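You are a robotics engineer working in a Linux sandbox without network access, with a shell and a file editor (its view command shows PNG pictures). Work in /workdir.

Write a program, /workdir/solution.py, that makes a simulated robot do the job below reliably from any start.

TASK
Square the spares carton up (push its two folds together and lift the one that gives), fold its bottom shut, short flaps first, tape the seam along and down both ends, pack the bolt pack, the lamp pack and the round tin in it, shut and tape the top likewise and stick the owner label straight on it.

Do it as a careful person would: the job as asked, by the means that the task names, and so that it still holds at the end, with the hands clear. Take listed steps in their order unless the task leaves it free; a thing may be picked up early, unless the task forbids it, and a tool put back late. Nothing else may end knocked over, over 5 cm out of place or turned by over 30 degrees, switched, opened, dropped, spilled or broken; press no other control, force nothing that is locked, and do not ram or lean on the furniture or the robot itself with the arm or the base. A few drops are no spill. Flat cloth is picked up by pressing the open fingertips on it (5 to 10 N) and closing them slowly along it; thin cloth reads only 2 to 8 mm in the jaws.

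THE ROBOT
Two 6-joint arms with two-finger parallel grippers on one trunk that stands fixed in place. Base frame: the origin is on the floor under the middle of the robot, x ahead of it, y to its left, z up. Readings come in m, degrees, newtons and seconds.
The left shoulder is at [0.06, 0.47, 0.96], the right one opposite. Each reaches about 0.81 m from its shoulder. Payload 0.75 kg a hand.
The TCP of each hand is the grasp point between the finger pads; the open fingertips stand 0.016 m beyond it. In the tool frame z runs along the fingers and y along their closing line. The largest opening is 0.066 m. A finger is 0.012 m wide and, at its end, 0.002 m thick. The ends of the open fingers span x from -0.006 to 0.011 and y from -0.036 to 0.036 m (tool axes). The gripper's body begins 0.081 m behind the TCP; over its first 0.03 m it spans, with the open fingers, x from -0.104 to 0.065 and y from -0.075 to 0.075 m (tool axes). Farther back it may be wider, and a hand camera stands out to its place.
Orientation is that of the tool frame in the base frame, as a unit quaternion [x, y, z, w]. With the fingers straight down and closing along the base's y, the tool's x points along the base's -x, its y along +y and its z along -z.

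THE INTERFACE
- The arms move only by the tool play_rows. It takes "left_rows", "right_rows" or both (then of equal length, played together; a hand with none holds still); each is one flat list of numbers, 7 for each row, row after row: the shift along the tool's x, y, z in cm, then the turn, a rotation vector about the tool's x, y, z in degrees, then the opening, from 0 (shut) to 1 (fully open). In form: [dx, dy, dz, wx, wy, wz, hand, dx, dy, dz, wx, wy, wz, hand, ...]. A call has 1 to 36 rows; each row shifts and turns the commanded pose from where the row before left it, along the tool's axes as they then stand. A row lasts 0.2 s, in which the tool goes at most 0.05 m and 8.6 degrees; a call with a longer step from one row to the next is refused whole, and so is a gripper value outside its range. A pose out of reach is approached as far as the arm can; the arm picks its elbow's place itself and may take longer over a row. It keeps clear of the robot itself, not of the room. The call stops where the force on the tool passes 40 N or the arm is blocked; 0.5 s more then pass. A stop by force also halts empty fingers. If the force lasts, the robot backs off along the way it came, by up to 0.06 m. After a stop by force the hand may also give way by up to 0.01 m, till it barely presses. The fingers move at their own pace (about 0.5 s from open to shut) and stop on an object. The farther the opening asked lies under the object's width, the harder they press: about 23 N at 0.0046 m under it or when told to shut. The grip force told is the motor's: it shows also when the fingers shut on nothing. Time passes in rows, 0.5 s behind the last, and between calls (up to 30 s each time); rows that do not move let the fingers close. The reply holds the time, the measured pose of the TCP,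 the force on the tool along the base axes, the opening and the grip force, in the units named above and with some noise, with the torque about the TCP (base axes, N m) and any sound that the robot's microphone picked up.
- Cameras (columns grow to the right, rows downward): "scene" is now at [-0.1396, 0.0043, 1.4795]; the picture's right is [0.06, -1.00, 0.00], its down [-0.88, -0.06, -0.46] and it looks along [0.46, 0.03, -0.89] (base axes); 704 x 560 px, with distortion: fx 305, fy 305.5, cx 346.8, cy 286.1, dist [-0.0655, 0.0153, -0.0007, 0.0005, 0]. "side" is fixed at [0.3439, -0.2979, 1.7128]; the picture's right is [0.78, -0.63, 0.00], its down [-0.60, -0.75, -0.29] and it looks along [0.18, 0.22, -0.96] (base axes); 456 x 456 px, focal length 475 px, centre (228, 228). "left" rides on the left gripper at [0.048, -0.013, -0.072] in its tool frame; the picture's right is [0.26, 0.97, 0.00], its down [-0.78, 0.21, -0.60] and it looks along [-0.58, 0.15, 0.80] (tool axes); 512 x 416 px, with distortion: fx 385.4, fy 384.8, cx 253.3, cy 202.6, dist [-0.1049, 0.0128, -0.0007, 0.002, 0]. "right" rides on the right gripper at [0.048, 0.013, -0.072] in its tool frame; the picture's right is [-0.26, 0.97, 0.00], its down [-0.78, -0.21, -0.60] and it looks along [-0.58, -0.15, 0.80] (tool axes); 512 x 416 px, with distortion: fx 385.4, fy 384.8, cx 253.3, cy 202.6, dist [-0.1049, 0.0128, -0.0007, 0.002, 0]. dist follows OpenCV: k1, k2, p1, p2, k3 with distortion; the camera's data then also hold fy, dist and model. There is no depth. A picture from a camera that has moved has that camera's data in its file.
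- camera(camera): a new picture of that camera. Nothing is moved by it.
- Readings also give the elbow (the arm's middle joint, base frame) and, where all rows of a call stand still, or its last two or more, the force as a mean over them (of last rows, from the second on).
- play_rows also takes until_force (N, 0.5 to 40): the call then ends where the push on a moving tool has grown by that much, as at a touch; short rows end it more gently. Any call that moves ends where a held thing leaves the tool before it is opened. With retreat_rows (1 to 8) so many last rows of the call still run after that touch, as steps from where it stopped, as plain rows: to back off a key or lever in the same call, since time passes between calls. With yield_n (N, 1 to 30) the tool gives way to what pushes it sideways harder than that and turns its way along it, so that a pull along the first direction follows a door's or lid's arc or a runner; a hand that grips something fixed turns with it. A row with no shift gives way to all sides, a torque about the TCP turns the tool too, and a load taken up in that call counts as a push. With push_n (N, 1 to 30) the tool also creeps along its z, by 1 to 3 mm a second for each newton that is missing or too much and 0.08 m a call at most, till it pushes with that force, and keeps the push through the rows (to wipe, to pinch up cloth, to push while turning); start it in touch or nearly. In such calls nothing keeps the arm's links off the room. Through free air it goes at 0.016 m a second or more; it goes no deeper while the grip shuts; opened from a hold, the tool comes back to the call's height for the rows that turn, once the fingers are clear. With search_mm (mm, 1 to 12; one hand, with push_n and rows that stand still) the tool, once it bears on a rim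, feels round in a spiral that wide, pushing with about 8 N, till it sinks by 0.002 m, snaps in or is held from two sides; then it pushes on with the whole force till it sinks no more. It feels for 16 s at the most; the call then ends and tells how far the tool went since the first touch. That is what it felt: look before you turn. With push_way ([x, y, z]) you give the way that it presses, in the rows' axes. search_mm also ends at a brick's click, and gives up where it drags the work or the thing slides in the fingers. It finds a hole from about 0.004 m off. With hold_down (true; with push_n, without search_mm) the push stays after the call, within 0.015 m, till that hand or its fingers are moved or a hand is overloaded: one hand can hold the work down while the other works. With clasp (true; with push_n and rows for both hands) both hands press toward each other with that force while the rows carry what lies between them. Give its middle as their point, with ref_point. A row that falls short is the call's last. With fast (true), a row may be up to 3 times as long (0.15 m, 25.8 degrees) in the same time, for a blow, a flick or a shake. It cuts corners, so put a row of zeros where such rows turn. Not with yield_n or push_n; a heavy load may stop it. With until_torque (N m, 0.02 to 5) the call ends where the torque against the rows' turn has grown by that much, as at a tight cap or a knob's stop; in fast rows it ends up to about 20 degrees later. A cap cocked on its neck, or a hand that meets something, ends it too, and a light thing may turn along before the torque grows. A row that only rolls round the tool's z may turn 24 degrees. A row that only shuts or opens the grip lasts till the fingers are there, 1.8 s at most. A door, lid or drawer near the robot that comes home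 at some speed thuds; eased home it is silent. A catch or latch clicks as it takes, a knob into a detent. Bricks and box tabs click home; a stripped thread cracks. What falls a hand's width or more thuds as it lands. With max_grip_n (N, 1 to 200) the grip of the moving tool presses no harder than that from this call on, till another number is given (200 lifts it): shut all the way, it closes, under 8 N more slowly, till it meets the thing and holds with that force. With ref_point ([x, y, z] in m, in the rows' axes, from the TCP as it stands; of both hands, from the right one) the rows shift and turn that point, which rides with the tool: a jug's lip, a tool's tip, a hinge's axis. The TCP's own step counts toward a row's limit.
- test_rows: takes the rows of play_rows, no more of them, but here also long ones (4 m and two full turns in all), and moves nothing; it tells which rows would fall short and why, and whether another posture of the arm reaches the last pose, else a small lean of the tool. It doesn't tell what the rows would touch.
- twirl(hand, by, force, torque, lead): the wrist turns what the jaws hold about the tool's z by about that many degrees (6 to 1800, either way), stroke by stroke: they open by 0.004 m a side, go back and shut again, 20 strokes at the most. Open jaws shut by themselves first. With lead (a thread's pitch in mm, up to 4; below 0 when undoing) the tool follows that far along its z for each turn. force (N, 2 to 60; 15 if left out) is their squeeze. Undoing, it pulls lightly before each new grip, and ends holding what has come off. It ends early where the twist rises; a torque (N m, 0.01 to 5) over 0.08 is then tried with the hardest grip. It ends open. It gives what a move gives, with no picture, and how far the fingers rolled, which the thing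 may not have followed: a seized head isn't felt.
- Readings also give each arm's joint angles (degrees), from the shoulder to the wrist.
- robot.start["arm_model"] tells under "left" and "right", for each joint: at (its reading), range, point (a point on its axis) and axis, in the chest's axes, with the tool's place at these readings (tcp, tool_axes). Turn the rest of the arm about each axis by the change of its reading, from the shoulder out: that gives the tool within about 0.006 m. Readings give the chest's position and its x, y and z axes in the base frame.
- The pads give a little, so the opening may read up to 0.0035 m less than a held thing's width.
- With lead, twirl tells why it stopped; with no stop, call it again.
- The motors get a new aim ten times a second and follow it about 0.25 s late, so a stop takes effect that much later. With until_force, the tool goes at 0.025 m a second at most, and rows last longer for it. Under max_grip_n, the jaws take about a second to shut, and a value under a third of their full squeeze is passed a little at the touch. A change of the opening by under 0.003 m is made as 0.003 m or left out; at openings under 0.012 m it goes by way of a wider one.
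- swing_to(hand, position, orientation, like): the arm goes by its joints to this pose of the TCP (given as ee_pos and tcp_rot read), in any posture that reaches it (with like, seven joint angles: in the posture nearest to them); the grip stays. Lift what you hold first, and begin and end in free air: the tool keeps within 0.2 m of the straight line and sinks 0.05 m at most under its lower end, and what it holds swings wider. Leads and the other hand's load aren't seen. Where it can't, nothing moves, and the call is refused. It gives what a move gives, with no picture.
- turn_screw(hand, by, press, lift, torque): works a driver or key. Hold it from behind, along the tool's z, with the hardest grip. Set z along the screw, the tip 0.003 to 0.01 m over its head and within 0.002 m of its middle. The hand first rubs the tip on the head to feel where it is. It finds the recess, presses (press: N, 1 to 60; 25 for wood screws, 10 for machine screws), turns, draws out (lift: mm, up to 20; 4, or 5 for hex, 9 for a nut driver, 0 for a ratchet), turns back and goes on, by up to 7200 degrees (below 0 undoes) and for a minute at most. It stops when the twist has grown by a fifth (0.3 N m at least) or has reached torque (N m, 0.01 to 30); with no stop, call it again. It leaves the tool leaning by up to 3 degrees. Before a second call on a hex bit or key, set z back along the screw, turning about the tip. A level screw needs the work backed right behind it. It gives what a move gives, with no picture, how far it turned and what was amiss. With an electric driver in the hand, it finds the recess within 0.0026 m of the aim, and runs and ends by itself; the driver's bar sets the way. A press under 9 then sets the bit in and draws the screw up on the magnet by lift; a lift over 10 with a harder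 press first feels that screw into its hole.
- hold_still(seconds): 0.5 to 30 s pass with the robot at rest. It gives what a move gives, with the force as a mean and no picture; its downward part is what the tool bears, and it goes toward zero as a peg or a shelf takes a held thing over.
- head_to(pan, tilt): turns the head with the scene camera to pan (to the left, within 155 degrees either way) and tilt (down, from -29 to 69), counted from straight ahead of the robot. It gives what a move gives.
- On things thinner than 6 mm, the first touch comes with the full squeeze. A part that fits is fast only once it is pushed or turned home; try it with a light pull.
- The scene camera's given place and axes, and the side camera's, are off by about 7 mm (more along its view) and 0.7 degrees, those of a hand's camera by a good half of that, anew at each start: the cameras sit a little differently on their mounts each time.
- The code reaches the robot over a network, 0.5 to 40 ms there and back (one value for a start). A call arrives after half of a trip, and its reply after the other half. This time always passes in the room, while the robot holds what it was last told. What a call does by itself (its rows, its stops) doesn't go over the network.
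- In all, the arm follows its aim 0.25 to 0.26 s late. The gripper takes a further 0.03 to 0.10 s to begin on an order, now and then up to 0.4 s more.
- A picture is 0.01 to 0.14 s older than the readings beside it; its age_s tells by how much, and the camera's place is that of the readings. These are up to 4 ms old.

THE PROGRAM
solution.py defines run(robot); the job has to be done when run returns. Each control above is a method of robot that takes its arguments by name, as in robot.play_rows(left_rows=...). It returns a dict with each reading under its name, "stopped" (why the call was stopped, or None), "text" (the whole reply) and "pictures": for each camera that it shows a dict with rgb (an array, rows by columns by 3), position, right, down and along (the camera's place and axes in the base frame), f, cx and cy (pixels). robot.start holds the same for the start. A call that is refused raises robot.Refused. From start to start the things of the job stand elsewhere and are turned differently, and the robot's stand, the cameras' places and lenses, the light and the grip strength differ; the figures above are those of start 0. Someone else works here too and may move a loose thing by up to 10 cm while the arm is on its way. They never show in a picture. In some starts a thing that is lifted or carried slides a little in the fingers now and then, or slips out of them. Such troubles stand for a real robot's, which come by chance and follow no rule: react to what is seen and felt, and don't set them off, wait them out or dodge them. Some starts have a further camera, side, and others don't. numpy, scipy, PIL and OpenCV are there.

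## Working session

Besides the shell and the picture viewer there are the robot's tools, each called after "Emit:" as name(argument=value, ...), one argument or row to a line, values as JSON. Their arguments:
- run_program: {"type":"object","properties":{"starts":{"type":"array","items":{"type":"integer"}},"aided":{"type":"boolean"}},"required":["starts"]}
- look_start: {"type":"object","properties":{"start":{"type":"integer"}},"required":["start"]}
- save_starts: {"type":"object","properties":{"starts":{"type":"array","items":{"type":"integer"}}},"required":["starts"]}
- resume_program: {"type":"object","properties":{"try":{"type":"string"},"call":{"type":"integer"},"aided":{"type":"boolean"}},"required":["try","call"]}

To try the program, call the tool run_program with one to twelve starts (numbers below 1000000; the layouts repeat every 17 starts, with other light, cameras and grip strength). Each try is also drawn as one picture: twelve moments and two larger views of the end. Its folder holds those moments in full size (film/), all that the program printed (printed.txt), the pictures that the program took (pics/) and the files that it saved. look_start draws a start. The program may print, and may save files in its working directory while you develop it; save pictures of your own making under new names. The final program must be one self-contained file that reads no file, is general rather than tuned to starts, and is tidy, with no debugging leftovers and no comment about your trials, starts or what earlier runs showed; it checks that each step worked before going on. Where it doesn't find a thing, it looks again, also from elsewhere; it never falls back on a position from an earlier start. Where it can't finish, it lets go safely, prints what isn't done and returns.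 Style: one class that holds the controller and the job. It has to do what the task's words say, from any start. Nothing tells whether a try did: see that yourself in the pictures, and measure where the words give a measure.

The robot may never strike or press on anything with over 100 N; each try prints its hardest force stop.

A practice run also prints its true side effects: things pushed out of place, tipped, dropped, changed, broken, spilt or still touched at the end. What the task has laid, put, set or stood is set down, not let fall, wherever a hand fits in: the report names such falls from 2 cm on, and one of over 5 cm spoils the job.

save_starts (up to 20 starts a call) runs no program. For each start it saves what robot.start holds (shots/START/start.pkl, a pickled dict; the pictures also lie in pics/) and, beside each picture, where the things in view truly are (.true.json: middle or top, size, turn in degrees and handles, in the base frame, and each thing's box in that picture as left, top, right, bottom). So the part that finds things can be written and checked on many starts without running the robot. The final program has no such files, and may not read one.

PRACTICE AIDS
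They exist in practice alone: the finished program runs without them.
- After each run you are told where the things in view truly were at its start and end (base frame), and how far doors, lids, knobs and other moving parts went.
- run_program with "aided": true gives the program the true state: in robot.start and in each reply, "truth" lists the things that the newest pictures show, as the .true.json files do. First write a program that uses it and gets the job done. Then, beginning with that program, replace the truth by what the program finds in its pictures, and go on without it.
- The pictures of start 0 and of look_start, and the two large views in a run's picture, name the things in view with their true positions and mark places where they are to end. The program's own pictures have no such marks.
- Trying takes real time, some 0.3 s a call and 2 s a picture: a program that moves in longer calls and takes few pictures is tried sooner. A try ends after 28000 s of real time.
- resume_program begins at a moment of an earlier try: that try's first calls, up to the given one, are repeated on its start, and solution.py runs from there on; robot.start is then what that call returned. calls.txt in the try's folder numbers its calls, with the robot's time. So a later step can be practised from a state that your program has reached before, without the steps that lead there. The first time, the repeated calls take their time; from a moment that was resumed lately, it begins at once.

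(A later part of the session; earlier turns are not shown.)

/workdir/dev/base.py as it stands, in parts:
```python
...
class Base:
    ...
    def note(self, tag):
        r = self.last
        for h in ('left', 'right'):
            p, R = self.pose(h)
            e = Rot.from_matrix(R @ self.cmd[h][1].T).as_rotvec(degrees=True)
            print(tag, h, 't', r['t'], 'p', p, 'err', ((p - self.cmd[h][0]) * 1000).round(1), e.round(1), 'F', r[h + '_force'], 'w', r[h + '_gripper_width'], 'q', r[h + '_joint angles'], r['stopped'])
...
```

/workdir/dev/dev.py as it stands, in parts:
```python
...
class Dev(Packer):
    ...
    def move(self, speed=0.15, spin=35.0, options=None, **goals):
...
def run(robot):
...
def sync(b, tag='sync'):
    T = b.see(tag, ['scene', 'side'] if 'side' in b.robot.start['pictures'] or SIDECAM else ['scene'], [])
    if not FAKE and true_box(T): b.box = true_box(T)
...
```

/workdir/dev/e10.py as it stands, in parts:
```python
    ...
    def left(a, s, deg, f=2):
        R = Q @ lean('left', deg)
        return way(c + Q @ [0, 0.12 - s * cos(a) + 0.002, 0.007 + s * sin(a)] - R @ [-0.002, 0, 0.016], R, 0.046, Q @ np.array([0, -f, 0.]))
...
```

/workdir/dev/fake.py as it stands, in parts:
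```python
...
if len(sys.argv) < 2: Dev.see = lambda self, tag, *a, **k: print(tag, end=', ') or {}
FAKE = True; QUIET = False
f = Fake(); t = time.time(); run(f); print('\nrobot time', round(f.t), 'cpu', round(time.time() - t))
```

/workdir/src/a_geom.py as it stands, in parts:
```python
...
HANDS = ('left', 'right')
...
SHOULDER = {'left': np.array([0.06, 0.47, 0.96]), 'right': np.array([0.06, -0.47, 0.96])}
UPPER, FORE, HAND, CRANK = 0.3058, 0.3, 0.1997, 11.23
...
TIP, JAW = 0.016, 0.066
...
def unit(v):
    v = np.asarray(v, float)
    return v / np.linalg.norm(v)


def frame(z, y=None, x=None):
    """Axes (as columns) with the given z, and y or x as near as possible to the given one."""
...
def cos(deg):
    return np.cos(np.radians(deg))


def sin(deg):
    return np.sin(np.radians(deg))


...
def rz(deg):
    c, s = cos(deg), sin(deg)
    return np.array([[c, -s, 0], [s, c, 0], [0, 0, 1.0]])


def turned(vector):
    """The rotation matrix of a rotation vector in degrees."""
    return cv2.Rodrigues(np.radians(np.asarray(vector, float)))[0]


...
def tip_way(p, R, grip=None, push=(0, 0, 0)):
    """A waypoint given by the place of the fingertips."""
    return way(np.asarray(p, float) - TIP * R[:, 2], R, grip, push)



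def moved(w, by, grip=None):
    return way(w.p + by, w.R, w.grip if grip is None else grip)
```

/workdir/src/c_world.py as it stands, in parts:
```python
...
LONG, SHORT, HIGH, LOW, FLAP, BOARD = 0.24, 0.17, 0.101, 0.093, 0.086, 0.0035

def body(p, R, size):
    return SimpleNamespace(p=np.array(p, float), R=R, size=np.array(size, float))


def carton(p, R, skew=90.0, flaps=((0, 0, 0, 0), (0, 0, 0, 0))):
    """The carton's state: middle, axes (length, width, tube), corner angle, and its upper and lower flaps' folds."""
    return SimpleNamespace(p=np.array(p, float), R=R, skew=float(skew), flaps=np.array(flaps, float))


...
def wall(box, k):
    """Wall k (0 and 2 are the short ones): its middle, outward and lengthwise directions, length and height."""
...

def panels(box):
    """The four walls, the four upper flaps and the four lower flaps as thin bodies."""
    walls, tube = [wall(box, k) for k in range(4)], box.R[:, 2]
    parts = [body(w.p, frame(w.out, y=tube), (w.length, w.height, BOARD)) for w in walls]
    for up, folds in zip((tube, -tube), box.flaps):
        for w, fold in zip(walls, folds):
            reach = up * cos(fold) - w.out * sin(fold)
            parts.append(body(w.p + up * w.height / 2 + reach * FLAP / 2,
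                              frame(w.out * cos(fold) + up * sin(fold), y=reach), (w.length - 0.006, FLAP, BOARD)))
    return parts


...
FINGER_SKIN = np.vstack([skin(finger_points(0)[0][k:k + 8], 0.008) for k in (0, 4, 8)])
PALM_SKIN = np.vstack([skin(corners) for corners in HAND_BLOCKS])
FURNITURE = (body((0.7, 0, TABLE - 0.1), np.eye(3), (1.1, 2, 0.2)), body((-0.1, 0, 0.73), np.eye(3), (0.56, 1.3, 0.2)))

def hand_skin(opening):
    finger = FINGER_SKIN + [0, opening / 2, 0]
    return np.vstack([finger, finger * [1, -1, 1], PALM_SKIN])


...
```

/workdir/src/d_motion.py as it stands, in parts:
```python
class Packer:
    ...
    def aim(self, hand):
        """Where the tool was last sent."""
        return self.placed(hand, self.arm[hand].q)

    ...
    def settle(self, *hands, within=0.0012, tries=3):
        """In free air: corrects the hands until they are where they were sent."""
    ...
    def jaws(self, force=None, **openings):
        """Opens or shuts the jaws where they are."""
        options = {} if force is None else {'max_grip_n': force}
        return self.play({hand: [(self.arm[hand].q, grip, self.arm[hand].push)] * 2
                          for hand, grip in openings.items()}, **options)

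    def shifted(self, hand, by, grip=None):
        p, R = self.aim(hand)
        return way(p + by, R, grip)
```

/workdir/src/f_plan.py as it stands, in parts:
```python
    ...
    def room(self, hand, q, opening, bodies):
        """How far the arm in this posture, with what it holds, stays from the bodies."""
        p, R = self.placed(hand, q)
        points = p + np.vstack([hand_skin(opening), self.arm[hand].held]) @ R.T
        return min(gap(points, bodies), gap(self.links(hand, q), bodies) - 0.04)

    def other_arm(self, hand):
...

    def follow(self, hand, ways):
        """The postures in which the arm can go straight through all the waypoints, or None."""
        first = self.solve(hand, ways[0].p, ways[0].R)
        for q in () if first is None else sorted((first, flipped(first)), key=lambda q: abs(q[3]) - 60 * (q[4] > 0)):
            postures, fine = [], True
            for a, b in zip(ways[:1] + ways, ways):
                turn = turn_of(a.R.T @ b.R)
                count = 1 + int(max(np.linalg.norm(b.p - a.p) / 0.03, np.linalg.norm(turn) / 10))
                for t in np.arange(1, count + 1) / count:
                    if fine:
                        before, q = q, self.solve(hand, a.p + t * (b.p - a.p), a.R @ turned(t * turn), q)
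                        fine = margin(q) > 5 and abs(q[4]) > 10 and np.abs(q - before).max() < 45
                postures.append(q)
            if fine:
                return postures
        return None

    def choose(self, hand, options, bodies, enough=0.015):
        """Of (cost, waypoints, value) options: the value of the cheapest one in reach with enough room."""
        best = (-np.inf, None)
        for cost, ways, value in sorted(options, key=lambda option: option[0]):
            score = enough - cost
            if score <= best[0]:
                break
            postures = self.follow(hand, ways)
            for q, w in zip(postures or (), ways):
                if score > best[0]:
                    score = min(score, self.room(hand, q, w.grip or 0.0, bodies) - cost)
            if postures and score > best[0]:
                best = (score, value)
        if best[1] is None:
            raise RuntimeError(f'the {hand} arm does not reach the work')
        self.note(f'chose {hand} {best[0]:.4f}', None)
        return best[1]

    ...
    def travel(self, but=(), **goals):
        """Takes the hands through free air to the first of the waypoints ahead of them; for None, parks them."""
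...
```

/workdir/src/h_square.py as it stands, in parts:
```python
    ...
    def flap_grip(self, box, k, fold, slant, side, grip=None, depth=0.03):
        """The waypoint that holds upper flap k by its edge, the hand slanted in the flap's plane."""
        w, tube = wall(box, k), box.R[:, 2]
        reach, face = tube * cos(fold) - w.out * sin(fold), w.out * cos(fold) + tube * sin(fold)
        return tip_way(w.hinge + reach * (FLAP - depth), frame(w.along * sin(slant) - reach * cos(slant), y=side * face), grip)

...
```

View /workdir/v/a.png

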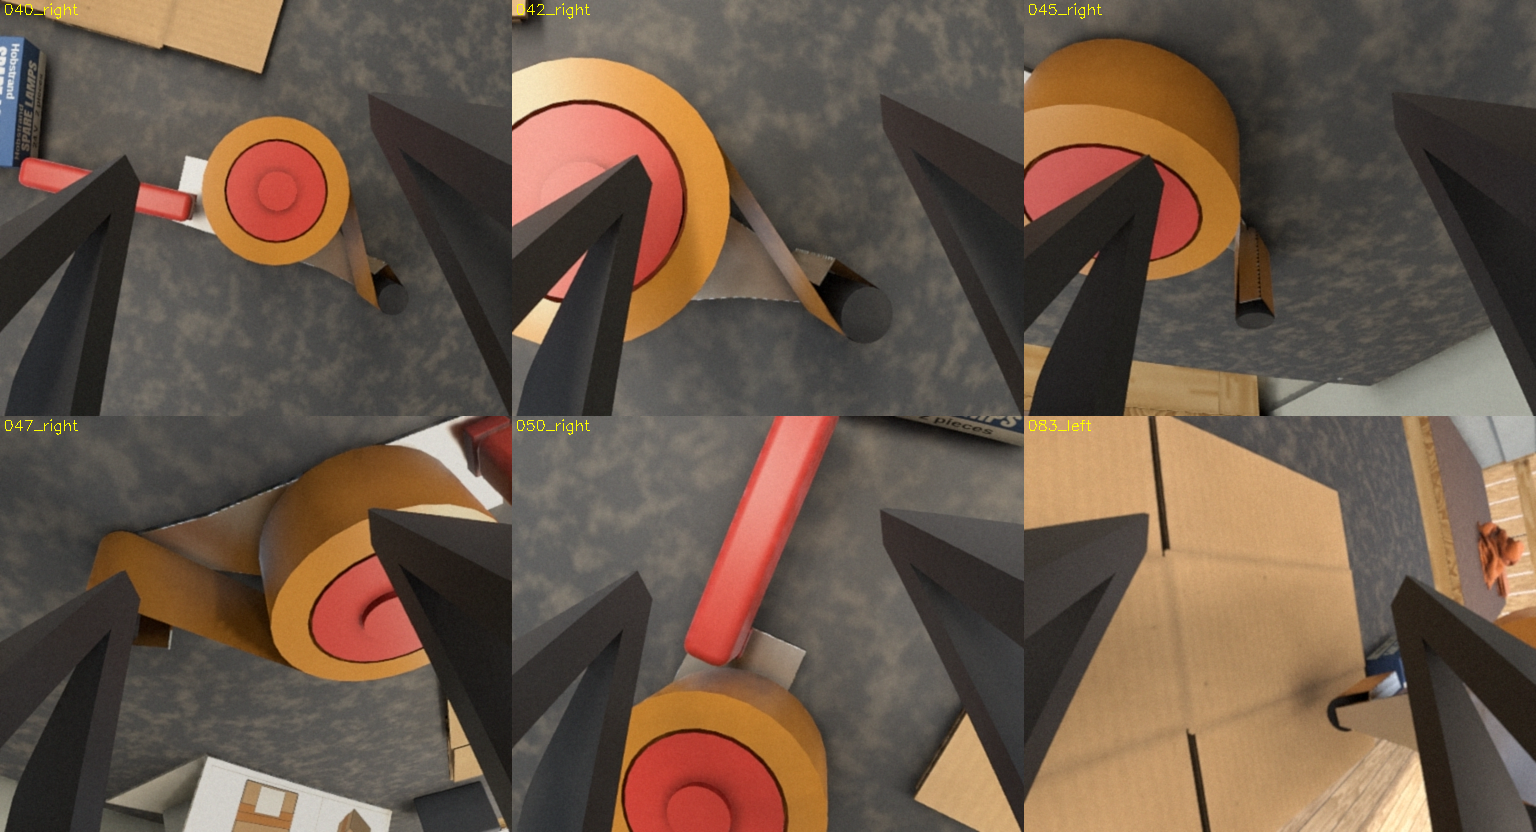

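```bash
cd /workdir && python3 - <<'EOF'
import re
s=open('src/c_world.py').read()
s=s.replace('''

def body(p, R, size):''','''# The heading of the seam, toward the robot and its left, at which both arms reach all flaps and the tape's whole run.
SEAM = 155.0


def body(p, R, size):''',1)
s=s.replace('''def panels(box):''','''def flap(box, k, fold):
    """Wall k with the directions of its upper flap at this fold: from the crease to the edge, and off its outside."""
    w, tube = wall(box, k), box.R[:, 2]
    w.reach, w.face = tube * cos(fold) - w.out * sin(fold), w.out * cos(fold) + tube * sin(fold)
    return w


def panels(box):''',1)
s=s.replace('''def hand_skin(opening):
    finger = FINGER_SKIN + [0, opening / 2, 0]
    return np.vstack([finger, finger * [1, -1, 1], PALM_SKIN])''','''def finger_skin(opening):
    finger = FINGER_SKIN + [0, opening / 2, 0]
    return np.vstack([finger, finger * [1, -1, 1]])


def hand_skin(opening):
    return np.vstack([finger_skin(opening), PALM_SKIN])''',1)
open('src/c_world.py','w').write(s)
s=open('src/h_square.py').read()
s=s.replace('''        w, tube = wall(box, k), box.R[:, 2]
        reach, face = tube * cos(fold) - w.out * sin(fold), w.out * cos(fold) + tube * sin(fold)
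        return tip_way(w.hinge + reach * (FLAP - depth), frame(w.along * sin(slant) - reach * cos(slant), y=side * face), grip)''','''        w = flap(box, k, fold)
        R = frame(w.along * sin(slant) - w.reach * cos(slant), y=side * w.face)
        return tip_way(w.hinge + w.reach * (FLAP - depth), R, grip)''')
open('src/h_square.py','w').write(s)
EOF
cat > src/i_fold.py <<'EOF'

    def true_up(self):
        """Takes the short flaps, bends the corners past square so that they stay, and turns the carton for the tape."""
        box, lift = self.box, 0.006 * Z
        home = np.array([self.depth, -0.04, box.p[2]])
        stages = [(box, 0), (carton(box.p + lift, box.R, box.skew), 0), (carton(home + lift, rz(90), 90), 0.5),
                  (carton(home + lift, rz(100), 28), 1), (carton(home + lift, rz(130), 65), 1),
                  (carton(home + lift, rz(SEAM), 90), 1), (carton(home, rz(SEAM), 90), 1)]
        ways = {}
        for hand, k in (('left', 0), ('right', 2)):
            options = []
            for side, slant, bend in itertools.product((1, -1), range(-48, 49, 8), (0, 10)):
                held = [self.flap_grip(stage, k, -bend * share, slant, side, 0.0, 0.035) for stage, share in stages]
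                held = [moved(held[0], 0.055 * Z, JAW), moved(held[0], 0, JAW)] + held[1:]
                options.append((1e-4 * (abs(slant) + bend), held, held))
            ways[hand] = self.choose(hand, options, [])
        self.travel(**ways)
        self.settle(*HANDS, within=0.003)
        self.move(speed=0.08, **{hand: w[1] for hand, w in ways.items()})
        self.jaws(left=0.0, right=0.0)
        self.note('pinched')
        self.move(speed=0.08, **{hand: w[2:5] for hand, w in ways.items()})
        self.note('bent')
        self.move(speed=0.08, **{hand: w[5:] for hand, w in ways.items()})
        self.jaws(left=0.03, right=0.03)
        self.box = stages[-1][0]
        self.move(**{hand: self.shifted(hand, 0.05 * Z) for hand in HANDS})
        self.note('square')

    # ------------------------------------------------------ folding the flaps

    def flap_push(self, k, fold, R, grip, radius, aside=0.0, force=0.0):
        """The waypoint at which the fingers bear on the outside of upper flap k, their tips so far from its crease."""
        w = flap(self.box, k, fold)
        points = (finger_skin(grip) - TIP * Z) @ R.T
        over = points[np.abs(points @ w.reach + radius - FLAP / 2) < FLAP / 2]
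        spot = w.hinge + w.reach * radius + w.along * aside + w.face * (BOARD / 2 - (over @ w.face).min())
        return tip_way(spot, R, grip, -force * w.face)

    def fold_short_flaps(self):
        """Folds both short flaps far in, so that they spring back to about level."""
        ways, folds = {}, (-14, 0, 20, 40, 60, 80, 100, 120, 140, 158)
        others = [part for i, part in enumerate(panels(self.box)) if i % 2]
        for hand, k in (('left', 0), ('right', 2)):
            w, options = wall(self.box, k), []
            middle = body(self.box.p + 0.15 * Z - 0.05 * w.out, frame(w.out, y=Z), (0.2, 0.3, 0.1))
            for first, last, aside in itertools.product(range(-45, 46, 15), (-16, -8, 0, 8, 16), (-0.02, 0, 0.02)):
                arc = []
                for fold in folds:
                    lean, slant = np.interp(fold, (0, 90, 150), (18, 12, 0)), np.interp(fold, (0, 90), (first, last))
                    R = turned(slant * w.out) @ frame(-Z * cos(lean) - w.out * sin(lean), x=-w.out)
                    radius = np.interp(fold, (0, 90), (0.062, 0.052))
                    arc.append(self.flap_push(k, fold, R, 0.02, radius, aside, np.interp(fold, (0, 20), (0, 3))))
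                arc.insert(0, moved(arc[0], 0.045 * Z))
                options.append((1e-4 * (abs(first) + abs(last)) + 0.1 * abs(aside), arc, arc))
            ways[hand] = self.choose(hand, options, others + [middle], 0.008)
        self.travel(**ways)
        self.settle(*HANDS, within=0.003)
        self.move(speed=0.07, **{hand: w[1:] for hand, w in ways.items()})
        self.note('folded')
        self.move(speed=0.1, **{hand: [moved(w[-3], 0), moved(w[-5], 0), moved(w[-5], 0.1 * Z)] for hand, w in ways.items()})
        self.box.flaps[0, [0, 2]] = 80

    def fold_long_flaps(self):
        """Folds both long flaps down, and leaves the left hand holding them with a finger on each."""
        ways, folds, seam = {}, (-14, 0, 20, 40, 60, 75, 90), self.box.R[:, 0]
        options = []
        for side, slant in itertools.product((1, -1), (20, 30, 40)):
            def pose(fold, lean, grip, radius, force):
                R = turned(lean * seam) @ frame(-Z * cos(slant) - seam * sin(slant), x=side * seam)
                return self.flap_push(3, fold, R, grip, radius, 0.03, force)

            arc = [pose(fold, np.interp(fold, (0, 90), (25, 10)), 0.0, 0.056, 4.0 * (fold > 0)) for fold in folds]
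            arc += [pose(90, 8, grip, 0.056 + grip / 2, 6) for grip in (0.02, 0.04, 0.06)] + [pose(90, 0, 0.06, 0.086, 12)]
            arc.insert(0, moved(arc[0], 0.05 * Z))
            options.append((1e-4 * slant + 0.002 * (side > 0), arc, arc))
        ways['left'] = self.choose('left', options, panels(self.box)[:4])
        options = []
        for side, slant in itertools.product((1, -1), (0, 10, 20)):
            out = wall(self.box, 1).out
            R = turned(slant * out) @ frame(-Z * cos(40) - out * sin(40), x=-side * out)
            arc = [self.flap_push(1, fold, R, 0.02, np.interp(fold, (0, 90), (0.056, 0.045)), 0.025, 4.0 * (fold > 0))
                   for fold in folds]
            arc.insert(0, moved(arc[0], 0.05 * Z))
            options.append((1e-4 * slant + 0.002 * (side > 0), arc, arc))
        ways['right'] = self.choose('right', options, panels(self.box)[:4])
        self.travel(**ways)
        self.settle(*HANDS, within=0.003)
        for k in (4, 6, 8):
            self.move(speed=0.06, **{hand: w[max(1, k - 3 + (k > 4)):k] for hand, w in ways.items()})
            self.note('long')
        self.move(speed=0.03, left=ways['left'][8:])
        self.note('astride')
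        self.box.flaps[0] = 90
        self.move(right=self.shifted('right', 0.06 * Z + 0.05 * wall(self.box, 1).out))
EOF
cat > dev/e20.py <<'EOF'
RESUME = ('024_start1', 64)
def main(b):
    b.box = carton([.418, -.044, .8565], rz(91), 146)
    sync(b)
    b.true_up()
    sync(b)
    b.fold_short_flaps()
    sync(b)
    b.fold_long_flaps()
    sync(b)
EOF
cat >> dev/fake.py <<'EOF'
print('least room between the arms', LEAST)
EOF
python3 - <<'EOF'
s=open('/workdir/dev/fake.py').read()
s=s.replace("FAKE = True;","""LEAST = []
_play = Dev.play
def _p(self, paths, **o):
    keep = {h: (self.arm[h].q, self.arm[h].grip) for h in HANDS}; m = 1
    for k in range(max(map(len, paths.values()))):
        for h, path in paths.items(): self.arm[h].q, self.arm[h].grip = path[min(k, len(path) - 1)][:2]
        m = min(m, self.room('left', self.arm['left'].q, self.arm['left'].grip, self.other_arm('left')), self.room('right', self.arm['right'].q, self.arm['right'].grip, self.other_arm('right')))
    for h in HANDS: self.arm[h].q, self.arm[h].grip = keep[h]
    if m < 0.015: LEAST.append((self.robot.n, round(float(m), 3)))
    return _play(self, paths, **o)
Dev.play = _p
FAKE = True;""")
open('/workdir/dev/fake.py','w').write(s)
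EOF
./mk dev/e20.py && timeout 200 python3 dev/fake.py
```

```text
sync, chose left 0.0150
chose right 0.0126
pinched, bent, square, sync, chose left 0.0080
chose right -0.0077
folded,    from left [  57.   47.   52.   -0.   81. -148.]
    [ 0.3803 -0.0075  0.8954] [  57.   47.   49.   -3.   79. -147.]
    [ 0.3836 -0.009   0.9296] [  58.   41.   53.   -7.   75. -145.]
    [ 0.3836 -0.009   1.0296] [  58.   47.   23.   -7.   99. -148.]
   from right [37. 49. 49.  8. 67. 60.]
    [ 0.5166 -0.0759  0.8973] [37. 49. 46. 13. 74. 58.]
    [ 0.5148 -0.0759  0.9326] [34. 49. 40. 21. 81. 56.]
    [ 0.5148 -0.0759  1.0326] None
  File "solution.py", line 1198, in main
    b.fold_short_flaps()
    ~~~~~~~~~~~~~~~~~~^^
  File "solution.py", line 1017, in fold_short_flaps
    self.move(speed=0.1, **{hand: [moved(w[-3], 0), moved(w[-5], 0), moved(w[-5], 0.1 * Z)] for hand, w in ways.items()})
    ~~~~~~~~~^^^^^^^^^^^^^^^^^^^^^^^^^^^^^^^^^^^^^^^^^^^^^^^^^^^^^^^^^^^^^^^^^^^^^^^^^^^^^^^^^^^^^^^^^^^^^^^^^^^^^^^^^^^^
  File "solution.py", line 1133, in move
    return Packer.move(self, speed, spin, options, **goals)
           ~~~~~~~~~~~^^^^^^^^^^^^^^^^^^^^^^^^^^^^^^^^^^^^^
  File "solution.py", line 533, in move
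    raise RuntimeError('a pose is out of reach of the ' + ' or '.join(goals) + ' arm')
RuntimeError: a pose is out of reach of the left or right arm


robot time 34 cpu 1
least room between the arms []
```

```bash
cd /workdir && python3 - <<'EOF'
s=open('src/i_fold.py').read()
s=s.replace("[moved(w[-3], 0), moved(w[-5], 0), moved(w[-5], 0.1 * Z)]","[moved(back, 0) for back in w[-2:2:-1]]")
s=s.replace("home = np.array([self.depth, -0.04, box.p[2]])","home = np.array([self.depth - 0.01, -0.06, box.p[2]])")
open('src/i_fold.py','w').write(s)
s=open('src/f_plan.py').read()
s=s.replace("best = (score, value)","best = (score, value, cost)").replace("f'chose {hand} {best[0]:.4f}'","f'chose {hand} room {best[0] + best[2]:.4f} cost {best[2]:.4f}'")
open('src/f_plan.py','w').write(s)
EOF
./mk dev/e20.py && timeout 200 python3 dev/fake.py
```

```text
sync, chose left room 0.0150 cost 0.0000
chose right room 0.0150 cost 0.0016
pinched, bent,    from left [ 61.  44.  39.  -0.  97. 126.]
    [ 0.3297 -0.0085  1.02  ] None
   from right [ 33.  47.  36.   8.  83. -32.]
    [ 0.5485 -0.1155  1.0194] None
  File "solution.py", line 1196, in main
    b.true_up()
    ~~~~~~~~~^^
  File "solution.py", line 983, in true_up
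    self.move(**{hand: self.shifted(hand, 0.05 * Z) for hand in HANDS})
    ~~~~~~~~~^^^^^^^^^^^^^^^^^^^^^^^^^^^^^^^^^^^^^^^^^^^^^^^^^^^^^^^^^^
  File "solution.py", line 1133, in move
    return Packer.move(self, speed, spin, options, **goals)
           ~~~~~~~~~~~^^^^^^^^^^^^^^^^^^^^^^^^^^^^^^^^^^^^^
  File "solution.py", line 533, in move
    raise RuntimeError('a pose is out of reach of the ' + ' or '.join(goals) + ' arm')
RuntimeError: a pose is out of reach of the left or right arm


robot time 17 cpu 0
least room between the arms []
```

```bash
cd /workdir && python3 - <<'EOF'
s=open('src/f_plan.py').read()
s=s.replace('''    def follow(self, hand, ways):''','''    def eased(self, hand, w):
        """The waypoint, leant about the fingertips toward the shoulder as far as the arm's reach demands."""
        tip = w.p + TIP * w.R[:, 2]
        axis = unit(np.cross(w.R[:, 2], tip - SHOULDER[hand]))
        for lean in range(0, 60, 2):
            R = turned(lean * axis) @ w.R
            if np.linalg.norm(tip - (TIP + HAND) * R[:, 2] - SHOULDER[hand]) < 0.595:
                break
        return tip_way(tip, R, w.grip, w.push)

    def follow(self, hand, ways):''')
open('src/f_plan.py','w').write(s)
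s=open('src/i_fold.py').read()
s=s.replace("""                held = [moved(held[0], 0.055 * Z, JAW), moved(held[0], 0, JAW)] + held[1:]
""","""                held = [self.eased(hand, moved(held[0], 0.055 * Z, JAW)), moved(held[0], 0, JAW), *held[1:],
                        self.eased(hand, moved(held[-1], 0.05 * Z, 0.04))]
""")
s=s.replace("{hand: w[5:] for hand, w in ways.items()})\n        self.jaws(left=0.03, right=0.03)","{hand: w[5:-1] for hand, w in ways.items()})\n        self.jaws(left=0.04, right=0.04)")
s=s.replace("self.move(**{hand: self.shifted(hand, 0.05 * Z) for hand in HANDS})","self.move(**{hand: w[-1] for hand, w in ways.items()})")
s=s.replace("arc.insert(0, moved(arc[0], 0.045 * Z))","arc.insert(0, self.eased(hand, moved(arc[0], 0.045 * Z)))")
s=s.replace("""            arc.insert(0, moved(arc[0], 0.05 * Z))
            options.append((1e-4 * slant + 0.002 * (side > 0), arc, arc))
        ways['left']""","""            arc.insert(0, self.eased('left', moved(arc[0], 0.05 * Z)))
            options.append((1e-4 * slant + 0.002 * (side > 0), arc, arc))
        ways['left']""")
s=s.replace("arc.insert(0, moved(arc[0], 0.05 * Z))","arc.insert(0, self.eased('right', moved(arc[0], 0.05 * Z)))")
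open('src/i_fold.py','w').write(s)
EOF
./mk dev/e20.py && timeout 200 python3 dev/fake.py
```

```text
sync, chose left room 0.0150 cost 0.0000
chose right room 0.0150 cost 0.0016
pinched, bent, square, sync, chose left room 0.0080 cost 0.0000
chose right room 0.0036 cost 0.0050
folded, sync, chose left room 0.0150 cost 0.0040
chose right room 0.0150 cost 0.0000
long, long, long, astride, sync, 
robot time 54 cpu 2
least room between the arms [(87, 0.006), (88, 0.014)]
```

Emit:
resume_program(
  try="024_start1",
  call=64,
  aided=true,
)

```text
start 1: the program ran to its end; ended at 132 s after 18 calls; force stops 0; side effects: spares carton front bottom is still touched; picture: runs/028_start1/film.png
truly, at the start (base frame, m): spares carton middle [0.445, 0.05, 0.722], turned -90.0 degrees; bolt pack middle [0.424, 0.384, 0.737], turned -80.0 degrees; spares carton inside top [0.4, 0.05, 0.808], turned -90.0 degrees; lamp pack middle [0.333, -0.32, 0.74], turned -93.0 degrees; round tin middle [0.318, 0.305, 0.735], turned -167.0 degrees; owner label middle [0.485, 0.265, 0.795], turned -90.0 degrees; spares carton back bottom flap middle [0.351, -0.12, 0.732], turned to 0.0 degrees (shut 90.0, open 0.0); label feeder middle [0.511, 0.265, 0.757], turned -90.0 degrees; spares carton left bottom flap middle [0.355, 0.085, 0.729], turned to 0.0 degrees (shut 90.0, open 0.0); spares carton left wall middle [0.445, 0.085, 0.729], turned to 2.0 degrees (shut 90.0, open 0.0); spares carton front bottom flap middle [0.351, 0.05, 0.722], turned to 0.0 degrees (shut 90.0, open 0.0); spares carton back wall middle [0.445, -0.12, 0.732], turned to 178.0 degrees (shut 90.0, open 0.0); spares carton left top flap middle [0.535, 0.085, 0.729], turned to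 0.0 degrees (shut 90.0, open 0.0); spares carton front top flap middle [0.539, 0.05, 0.722], turned to 0.0 degrees (shut 90.0, open 0.0); spares carton back top flap middle [0.539, -0.12, 0.732], turned to 0.0 degrees (shut 90.0, open 0.0)
truly, at the end (base frame, m): spares carton middle [0.468, -0.157, 0.857], turned 38.0 degrees; bolt pack middle [0.424, 0.384, 0.737], turned -80.0 degrees; spares carton inside top [0.415, -0.088, 0.901], turned 38.0 degrees; lamp pack middle [0.333, -0.32, 0.74], turned -93.0 degrees; round tin middle [0.318, 0.305, 0.735], turned -167.0 degrees; owner label middle [0.485, 0.265, 0.795], turned -90.0 degrees; spares carton front bottom flap middle [0.468, -0.156, 0.951], turned to -0.1 degrees (shut 90.0, open 0.0); spares carton right bottom flap middle [0.565, 0.004, 0.947], turned to 1.3 degrees (shut 90.0, open 0.0); spares carton left bottom flap middle [0.374, -0.144, 0.947], turned to 1.4 degrees (shut 90.0, open 0.0); spares carton back bottom flap middle [0.471, 0.017, 0.95], turned to -1.1 degrees (shut 90.0, open 0.0); spares carton right wall middle [0.567, 0.004, 0.857], turned to 49.9 degrees (shut 90.0, open 0.0); spares carton left wall middle [0.374, -0.144, 0.857], turned to 49.9 degrees (shut 90.0, open 0.0); spares carton back wall middle [0.472, 0.016, 0.856], turned to 130.1 degrees (shut 90.0, open 0.0); spares carton front top flap middle [0.469, -0.158, 0.764], turned to -1.0 degrees (shut 90.0, open 0.0); spares carton right top flap middle [0.568, 0.003, 0.767], turned to -1.3 degrees (shut 90.0, open 0.0); spares carton left top flap middle [0.373, -0.144, 0.767], turned to -1.2 degrees (shut 90.0, open 0.0)
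truly, parts that move: spares carton back bottom flap turns from 90 (shut) to 0 (open) degrees: 0 at the start, -3.5 to 0 on the way, -1.1 at the end; spares carton left bottom flap turns from 90 (shut) to 0 (open) degrees: 0 at the start, -0.3 to 2.8 on the way, 1.4 at the end; spares carton left wall turns from 90 (shut) to 0 (open) degrees: 2 at the start, 2 to 135 on the way, 49.9 at the end; spares carton front bottom flap turns from 90 (shut) to 0 (open) degrees: 0 at the start, -2.7 to 0.5 on the way, -0.1 at the end; spares carton back wall turns from 90 (shut) to 0 (open) degrees: 178 at the start, 45 to 178 on the way, 130.1 at the end; spares carton left top flap turns from 90 (shut) to 0 (open) degrees: 0 at the start, -1.4 to 0 on the way, -1.2 at the end; spares carton front top flap turns from 90 (shut) to 0 (open) degrees: 0 at the start, -1 to 1.1 on the way, -1 at the end; spares carton back top flap turns from 90 (shut) to 0 (open) degrees: 0 at the start, 0 to 2.3 on the way, 2.3 at the end
#66 sync | C[418 -44 856] h91 r-0 t0 s146
chose left room 0.0150 cost 0.0000
chose right room 0.0150 cost 0.0016
#70 pinched L[420 77 969]e[1 0 -1]F[3 -5 0]w2 R[416 -161 970]e[0 1 1]F[0 1 3]w3 | C[421 -42 857] h92 r0 t0 s147
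#71 bent L[405 49 971]e[-13 -10 -5]F[9 -14 3]w4 R[470 -193 975]e[9 -10 0]F[-5 -3 -3]w4 | C[442 -65 861] h108 r-1 t1 s45 lb3
#74 square L[330 -8 1017]e[1 0 -3]F[0 0 -4]w40 R[549 -118 1021]e[2 -1 2]F[15 9 5]w40 | C[445 -59 856] h157 r-0 t0 s93
#76 sync | C[445 -59 856] h157 r-0 t0 s93
chose left room 0.0066 cost 0.0000
chose right room 0.0013 cost 0.0058
#79 folded L[360 -28 915]e[7 -6 43]F[8 -8 21]w20 R[533 -112 906]e[8 3 33]F[-12 -7 21]w20 | C[448 -66 856] h-151 r0 t0 s150 bb-4 bt2 fb-3
#82 sync | C[470 -70 857] h-142 r-0 t0 s130
  File "solution.py", line 1176, in run
    main(b)
    ~~~~^^^
  File "solution.py", line 1211, in main
    b.fold_long_flaps()
    ~~~~~~~~~~~~~~~~~^^
  File "solution.py", line 1044, in fold_long_flaps
    ways['left'] = self.choose('left', options, panels(self.box)[:4])
                   ~~~~~~~~~~~^^^^^^^^^^^^^^^^^^^^^^^^^^^^^^^^^^^^^^^
  File "solution.py", line 770, in choose
    raise RuntimeError(f'the {hand} arm does not reach the work')
RuntimeError: the left arm does not reach the work
```

View /workdir/runs/028_start1/film.png

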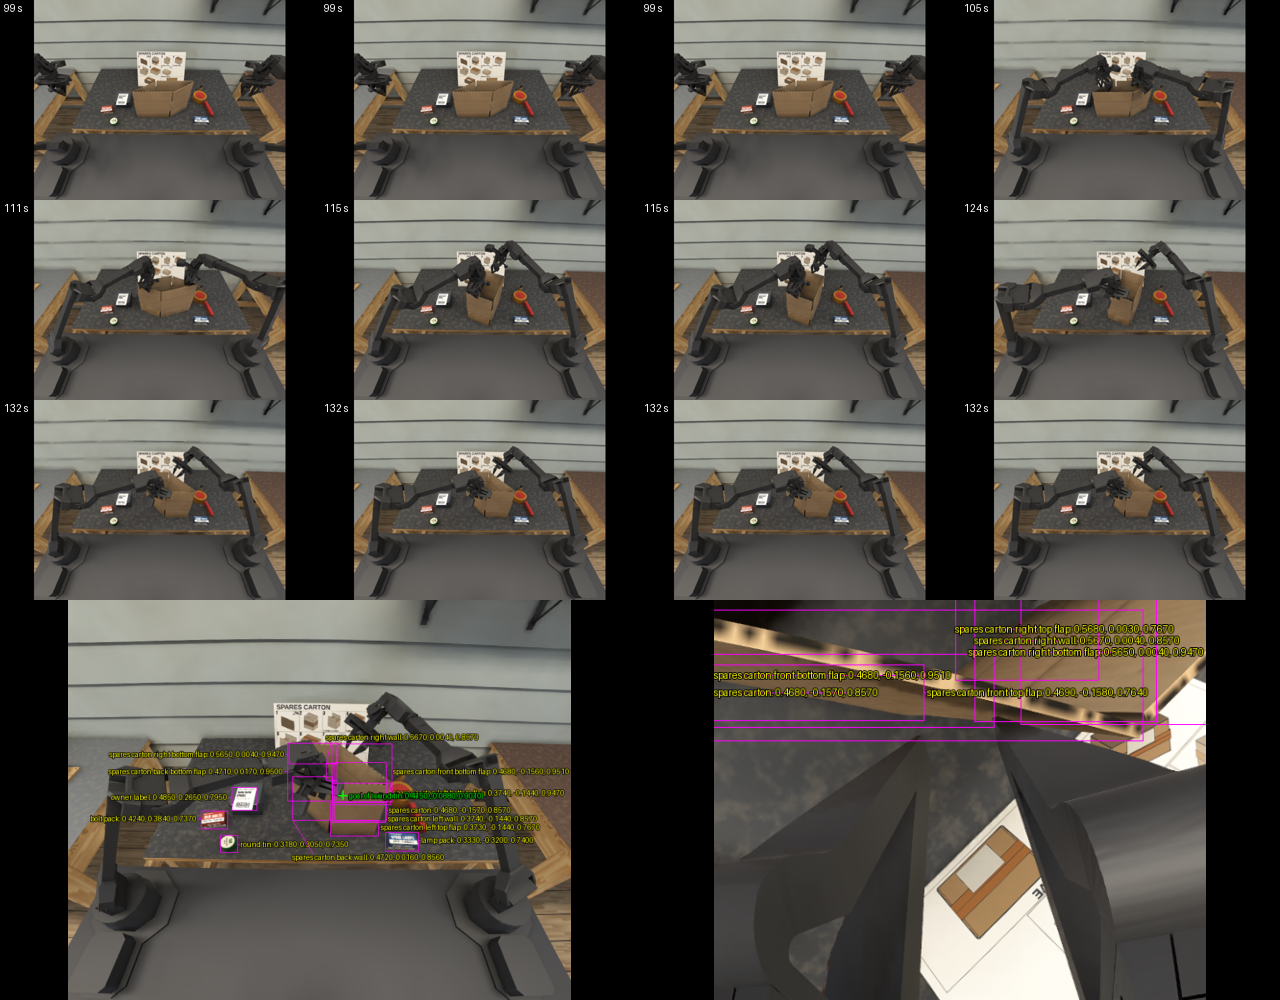

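```bash
cd /workdir
python3 - <<'EOF'
s=open('src/i_fold.py').read()
a=s.index('    def true_up'); b=s.index('    # ------------------------------------------------------ folding')
s=s[:a]+'''    def lead_by_flaps(self, holds, stages):
        """Pinches two opposite flaps, given as (flap, place along it), and leads the carton through the stages."""
        box, ways = self.box, {}
        lifted = [carton(stage.p + 0.007 * Z, stage.R, stage.skew) for stage in (box, *stages)]
        path = [box, *lifted, stages[-1]]
        for hand, (k, along) in holds.items():
            options = []
            for side, slant, bend in itertools.product((1, -1), range(-48, 49, 8), (0, 10)):
                held = [moved(self.flap_grip(stage, k, -bend, slant, side, 0.0, 0.035), along * wall(stage, k).along)
                        for stage in path]
                held = [self.eased(hand, moved(held[0], 0.055 * Z, JAW)), moved(held[0], 0, JAW), *held[1:],
                        self.eased(hand, moved(held[-1], 0.05 * Z, 0.04))]
                options.append((1e-4 * (abs(slant) + 3 * bend), held, held))
            ways[hand] = self.choose(hand, options, [])
        self.travel(**ways)
        self.settle(*HANDS, within=0.003)
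        self.move(speed=0.08, **{hand: w[1] for hand, w in ways.items()})
        self.jaws(left=0.0, right=0.0)
        self.note('pinched')
        self.move(speed=0.08, **{hand: w[2:-1] for hand, w in ways.items()})
        self.jaws(left=0.04, right=0.04)
        self.box = carton(stages[-1].p, stages[-1].R, stages[-1].skew, box.flaps)
        self.move(**{hand: w[-1] for hand, w in ways.items()})
        self.note('led')

    def at_work(self, yaw, skew=90.0):
        return carton([self.depth - 0.01, np.interp(yaw, (90, SEAM), (-0.015, -0.05)), self.box.p[2]], rz(yaw), skew)

    def true_up(self):
        """Bends the corners past square, so that they stay square."""
        self.lead_by_flaps({'left': (0, 0.0), 'right': (2, 0.0)}, [self.at_work(90, skew) for skew in (90, 28, 90)])

    def turn_carton(self, yaw):
        self.lead_by_flaps({'left': (3, 0.085), 'right': (1, 0.05)}, [self.at_work(yaw)])

'''+s[b:]
open('src/i_fold.py','w').write(s)
EOF
cat > dev/e21.py <<'EOF'
RESUME = ('027_start1', 129)
def main(b):
    b.turn_carton(SEAM)
    sync(b)
    b.fold_long_flaps()
    sync(b)
EOF
./mk dev/e21.py && timeout 200 python3 dev/fake.py
```

```text
chose left room 0.0150 cost 0.0024
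chose right room 0.0150 cost 0.0000
pinched, led, sync, chose left room 0.0150 cost 0.0040
chose right room 0.0150 cost 0.0000
long, long, long, astride, sync, 
robot time 29 cpu 1
least room between the arms [(141, 0.006), (142, 0.014)]
```

Emit:
resume_program(
  try="027_start1",
  call=129,
  aided=true,
)

```text
start 1: the program ran to its end; ended at 238 s after 17 calls; force stops 1, the hardest at 40 N; side effects: none; picture: runs/029_start1/film.png
truly, at the start (base frame, m): spares carton middle [0.445, 0.05, 0.722], turned -90.0 degrees; bolt pack middle [0.424, 0.384, 0.737], turned -80.0 degrees; spares carton inside top [0.4, 0.05, 0.808], turned -90.0 degrees; lamp pack middle [0.333, -0.32, 0.74], turned -93.0 degrees; round tin middle [0.318, 0.305, 0.735], turned -167.0 degrees; owner label middle [0.485, 0.265, 0.795], turned -90.0 degrees; spares carton back bottom flap middle [0.351, -0.12, 0.732], turned to 0.0 degrees (shut 90.0, open 0.0); label feeder middle [0.511, 0.265, 0.757], turned -90.0 degrees; spares carton left bottom flap middle [0.355, 0.085, 0.729], turned to 0.0 degrees (shut 90.0, open 0.0); spares carton left wall middle [0.445, 0.085, 0.729], turned to 2.0 degrees (shut 90.0, open 0.0); spares carton front bottom flap middle [0.351, 0.05, 0.722], turned to 0.0 degrees (shut 90.0, open 0.0); spares carton back wall middle [0.445, -0.12, 0.732], turned to 178.0 degrees (shut 90.0, open 0.0); spares carton left top flap middle [0.535, 0.085, 0.729], turned to 0.0 degrees (shut 90.0, open 0.0); spares carton front top flap middle [0.539, 0.05, 0.722], turned to 0.0 degrees (shut 90.0, open 0.0); spares carton back top flap middle [0.539, -0.12, 0.732], turned to 0.0 degrees (shut 90.0, open 0.0)
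truly, at the end (base frame, m): spares carton middle [0.487, -0.199, 0.856], turned 1.0 degrees; bolt pack middle [0.424, 0.384, 0.737], turned -80.0 degrees; spares carton inside top [0.486, -0.112, 0.901], turned 1.0 degrees; lamp pack middle [0.333, -0.32, 0.74], turned -93.0 degrees; round tin middle [0.318, 0.305, 0.735], turned -167.0 degrees; owner label middle [0.485, 0.265, 0.795], turned -90.0 degrees; spares carton front bottom flap middle [0.487, -0.198, 0.95], turned to 1.5 degrees (shut 90.0, open 0.0); spares carton back bottom flap middle [0.489, -0.026, 0.95], turned to 1.1 degrees (shut 90.0, open 0.0); spares carton back wall middle [0.489, -0.025, 0.856], turned to 91.3 degrees (shut 90.0, open 0.0); spares carton left bottom flap middle [0.408, -0.114, 0.915], turned to 73.7 degrees (shut 90.0, open 0.0); spares carton right bottom flap middle [0.568, -0.11, 0.915], turned to 73.5 degrees (shut 90.0, open 0.0); spares carton back top flap middle [0.489, -0.026, 0.763], turned to 1.2 degrees (shut 90.0, open 0.0); spares carton left wall middle [0.366, -0.114, 0.856], turned to 88.7 degrees (shut 90.0, open 0.0); spares carton right wall middle [0.61, -0.111, 0.856], turned to 88.7 degrees (shut 90.0, open 0.0); spares carton front top flap middle [0.487, -0.198, 0.763], turned to 1.2 degrees (shut 90.0, open 0.0); spares carton left top flap middle [0.365, -0.114, 0.767], turned to -1.3 degrees (shut 90.0, open 0.0)
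truly, parts that move: spares carton back bottom flap turns from 90 (shut) to 0 (open) degrees: 0 at the start, -0.5 to 9 on the way, 1.1 at the end; spares carton left bottom flap turns from 90 (shut) to 0 (open) degrees: 0 at the start, 0 to 142.2 on the way, 73.7 at the end; spares carton left wall turns from 90 (shut) to 0 (open) degrees: 2 at the start, 2 to 90.5 on the way, 88.7 at the end; spares carton front bottom flap turns from 90 (shut) to 0 (open) degrees: 0 at the start, 0 to 8.6 on the way, 1.5 at the end; spares carton back wall turns from 90 (shut) to 0 (open) degrees: 178 at the start, 89.5 to 178 on the way, 91.3 at the end; spares carton left top flap turns from 90 (shut) to 0 (open) degrees: 0 at the start, -1.3 to 0 on the way, -1.3 at the end; spares carton front top flap turns from 90 (shut) to 0 (open) degrees: 0 at the start, -0.7 to 2.2 on the way, 1.2 at the end; spares carton back top flap turns from 90 (shut) to 0 (open) degrees: 0 at the start, -0.4 to 2.8 on the way, 1.2 at the end
chose left room 0.0150 cost 0.0024
chose right room 0.0150 cost 0.0000
#133 pinched L[509 70 972]e[-2 -2 -1]F[10 -6 9]w3 R[341 -71 973]e[-1 0 -1]F[4 6 6]w3 | C[426 -20 856] h92 r0 t0 s92 lb74 rb74
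#136 led L[391 67 1024]e[-3 -1 1]F[0 0 -3]w41 R[449 -152 1025]e[1 -2 1]F[-10 -9 -4]w40 | C[443 -49 856] h156 r0 t0 s90 lb74 rb74
#138 sync | C[443 -49 856] h156 r0 t0 s90 lb74 rb74
chose left room 0.0150 cost 0.0040
chose right room 0.0150 cost 0.0000
#140 long L[450 47 974]e[8 10 -1]F[-7 17 2]w0 R[436 -141 966]e[2 -7 -4]F[-9 -14 1]w20 | C[467 -44 856] h168 r0 t0 s90 bb9 fb9 lb74 rb74
#141 long L[471 51 953]e[43 44 0]F[-6 29 7]w0 R[459 -143 932]e[15 -32 -14]F[-12 -24 4]w20 | C[478 -39 856] h169 r0 t0 s90 bb9 bt3 fb9 lb74 rb74
   #142 stopped in row 4 (left hand): the force on the tool passed its limit at 40 N
#142 long L[484 51 947]e[0 0 0]F[10 -8 1]w0 R[470 -150 918]e[0 0 0]F[-1 0 -1]w20 | C[488 -42 856] h171 r0 t0 s90 bb7 lb74 rb74
   #143 stopped in row 21 (left hand): the arm was blocked (hand on something outside); the commanded pose is now the measured one
#143 astride L[481 33 946]e[0 0 0]F[9 -6 2]w60 R[499 -198 916]e[29 -48 -3]F[2 -1 -1]w20 | C[497 -86 858] h-176 r-0 t1 s90 bb8 fb4 ft2 lb74 rb74
#146 sync | C[488 -112 856] h-179 r0 t0 s91 lb74 rb74
```

```bash
cd /workdir
cat > src/i_fold.py <<'EOF'

    def pinch(self, box, hold, fold=0.0):
        """The waypoint of a hand that pinches an upper flap, given as (flap, place along it, slant, side)."""
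        k, along, slant, side = hold
        return moved(self.flap_grip(box, k, fold, slant, side, 0.0, 0.033), along * wall(box, k).along)

    def lead_by_flaps(self, places, stages):
        """Pinches two opposite flaps, given as (flap, place along it, slants), and leads the carton through stages."""
        box, holds, ways = self.box, {}, {}
        path = [box, *(carton(stage.p + 0.007 * Z, stage.R, stage.skew) for stage in (box, *stages)), stages[-1]]
        for hand, (k, along, slants) in places.items():
            options = []
            for side, slant, bend in itertools.product((1, -1), slants, (0, 10)):
                held = [self.pinch(stage, (k, along, slant, side), -bend) for stage in path]
                held = [self.eased(hand, moved(held[0], 0.055 * Z, JAW)), moved(held[0], 0, JAW), *held[1:]]
                cost = 1e-4 * (abs(slant) + 3 * bend) + 0.003 * (side * slant > 30)
                options.append((cost, held, (held, (k, along, slant, side))))
            ways[hand], holds[hand] = self.choose(hand, options, [])
        self.travel(**ways)
        self.settle(*HANDS, within=0.003)
        self.move(speed=0.08, **{hand: w[1] for hand, w in ways.items()})
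        self.jaws(left=0.0, right=0.0)
        self.note('pinched')
        self.move(speed=0.08, **{hand: w[2:] for hand, w in ways.items()})
        self.box = carton(stages[-1].p, stages[-1].R, stages[-1].skew, box.flaps)
        return holds

    def let_go(self, *hands):
        """Opens the jaws and draws them off a flap."""
        self.jaws(**{hand: 0.04 for hand in hands})
        self.move(**{hand: self.eased(hand, self.shifted(hand, 0.055 * unit(Z - self.aim(hand)[1][:, 2])))
                     for hand in hands})

    def at_work(self, yaw, skew=90.0):
        return carton([self.depth - 0.01, np.interp(yaw, (90, SEAM), (-0.015, -0.05)), self.box.p[2]], rz(yaw), skew)

    def true_up(self):
        """Bends the corners past square, so that they stay square."""
        slants = range(-24, 25, 8)
        self.lead_by_flaps({'left': (0, 0.0, slants), 'right': (2, 0.0, slants)},
                           [self.at_work(90, skew) for skew in (90, 28, 90)])
        self.let_go(*HANDS)

    def turn_carton(self, yaw):
        return self.lead_by_flaps({'left': (3, 0.09, (-48, -56)), 'right': (1, 0.05, range(-32, 9, 8))},
                                  [self.at_work(yaw)])

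    # ------------------------------------------------------ folding the flaps

    def flap_push(self, k, fold, R, grip, radius, aside=0.0, force=0.0):
        """The waypoint at which the fingers bear on the outside of upper flap k, their tips so far from its crease."""
        w = flap(self.box, k, fold)
        points = (finger_skin(grip) - TIP * Z) @ R.T
        over = points[np.abs(points @ w.reach + radius - FLAP / 2) < FLAP / 2]
        spot = w.hinge + w.reach * radius + w.along * aside + w.face * (BOARD / 2 - (over @ w.face).min())
        return tip_way(spot, R, grip, -force * w.face)

    def fold_short_flaps(self):
        """Folds both short flaps past level, each hand pushing against the other."""
        ways = {}
        for hand, k in (('left', 0), ('right', 2)):
            out, arc = wall(self.box, k).out, []
            for fold in (-15, 0, 15, 30, 50, 70, 90, 110, 126):
                lean = np.interp(fold, (0, 90, 130), (32, 15, 6))
                R = frame(-Z * cos(lean) - out * sin(lean), x=-out)
                arc.append(self.flap_push(k, fold, R, 0.056, 0.056, force=2.0 * (fold > 0)))
            ways[hand] = [self.eased(hand, moved(arc[0], 0.05 * Z))] + arc
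        self.travel(**ways)
        self.settle(*HANDS, within=0.003)
        self.move(speed=0.06, **{hand: w[1:] for hand, w in ways.items()})
        self.note('folded')
        self.move(speed=0.1, **{hand: [moved(back, 0) for back in w[-2:3:-1]] for hand, w in ways.items()})
        self.box.flaps[0, [0, 2]] = 62

    def wedge(self):
        """The right hand's way down between the short flaps, the backs of its fingers holding both below level."""
        options, hinge, seam = [], wall(self.box, 0).hinge[2], self.box.R[:, 0]
        for side, lean, aside in itertools.product((1, -1), (8, 12, 16, 20), (0, 0.008, 0.016, 0.024)):
            R, ways = frame(-Z * cos(lean) - self.box.R[:, 1] * sin(lean), y=side * seam), []
            for fold in (60, 68, 76, 84, 92, 100):
                spot = self.box.p * [1, 1, 0] - aside * self.box.R[:, 1] + (hinge + FLAP * cos(fold) - 0.026) * Z
                ways.append(tip_way(spot, R, min(JAW, LONG - 0.023 - 2 * FLAP * sin(fold)), (60 - fold) / 10 * Z))
            ways.insert(0, self.eased('right', moved(ways[0], 0.09 * Z)))
            options.append((0.1 * aside, ways, ways))
        return self.choose('right', options, panels(self.box)[5:8:2] + self.other_arm('right'), 0.008)

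    def fold_long_flaps(self, hold):
        """Folds the long flaps over the short ones, the first as the left hand pinches it; that hand stays on both."""
        folds, seam, out = (-14, 0, 20, 40, 60, 75, 90), self.box.R[:, 0], self.box.R[:, 1]
        self.let_go('right')
        ways = self.wedge()
        self.travel(right=ways)
        self.settle('right', within=0.002)
        self.move(speed=0.08, right=ways[1])
        self.move(speed=0.03, right=ways[2:])
        self.note('wedged')
        self.move(speed=0.06, left=[self.pinch(self.box, hold, fold) for fold in (18, 36, 52)])
        self.note('begun')
        self.box.flaps[0] = (87, 0, 87, 50)
        self.jaws(right=0.02)
        self.move(right=[moved(w, 0, 0.02) for w in ways[1::-1]])
        self.note('out')
        R = frame(-Z * cos(40) - out * sin(40), x=-out)
        ways = [self.flap_push(1, fold, R, 0.03, 0.05, 0.0, 5.0 * (fold > 0)) for fold in folds]
        ways.insert(0, moved(ways[0], 0.05 * Z))
        self.travel(right=ways)
        self.move(speed=0.06, right=ways[1:])
        self.note('second')
        self.box.flaps[0] = (90, 90, 90, 22)
        self.move(left=self.pinch(self.box, hold, 24))
        self.let_go('left')
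        options = []
        for side, slant in itertools.product((1, -1), (25, 35, 45)):
            def pose(fold, lean, grip, radius, force):
                axes = turned(lean * seam) @ frame(-Z * cos(slant) - seam * sin(slant), x=side * seam)
                return self.flap_push(3, fold, axes, grip, radius, 0.04, force)

            ways = [pose(fold, np.interp(fold, (0, 90), (30, 8)), 0.0, 0.056, 5.0 * (fold > 20)) for fold in folds[1:]]
            ways += [pose(90, -5, grip, 0.056 + grip / 2, 6) for grip in (0.02, 0.04, 0.06)] + [pose(90, 0, 0.06, 0.087, 16)]
            ways.insert(0, self.eased('left', moved(ways[0], 0.04 * Z)))
            options.append((1e-4 * slant + 0.002 * (side > 0), ways, ways))
        ways = self.choose('left', options, [*FURNITURE, *panels(self.box)[:4], *self.other_arm('left')], 0.008)
        self.travel(left=ways)
        self.move(speed=0.06, left=ways[1:-4])
        self.note('third')
        self.move(speed=0.03, left=ways[-4:])
        self.note('astride')
        self.box.flaps[0] = 90
        self.move(right=self.shifted('right', 0.06 * Z + 0.05 * out))
EOF
cat > dev/e21.py <<'EOF'
RESUME = ('024_start1', 64)
def main(b):
    b.box = carton([.418, -.044, .8565], rz(91), 146)
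    b.true_up(); b.note('true')
    b.fold_short_flaps()
    sync(b)
    b.fold_long_flaps(b.turn_carton(SEAM)['left'])
    sync(b)
EOF
./mk dev/e21.py && timeout 200 python3 dev/fake.py
```

```text
chose left room 0.0150 cost 0.0000
chose right room 0.0150 cost 0.0000
pinched, true, folded, sync, chose left room 0.0150 cost 0.0048
chose right room 0.0150 cost 0.0000
pinched, chose right room 0.0080 cost 0.0024
wedged, begun, out, second, chose left room -0.0021 cost 0.0055
third, astride, sync, 
robot time 82 cpu 2
least room between the arms [(88, 0.005), (89, 0.009), (98, -0.007), (99, 0.0)]
```

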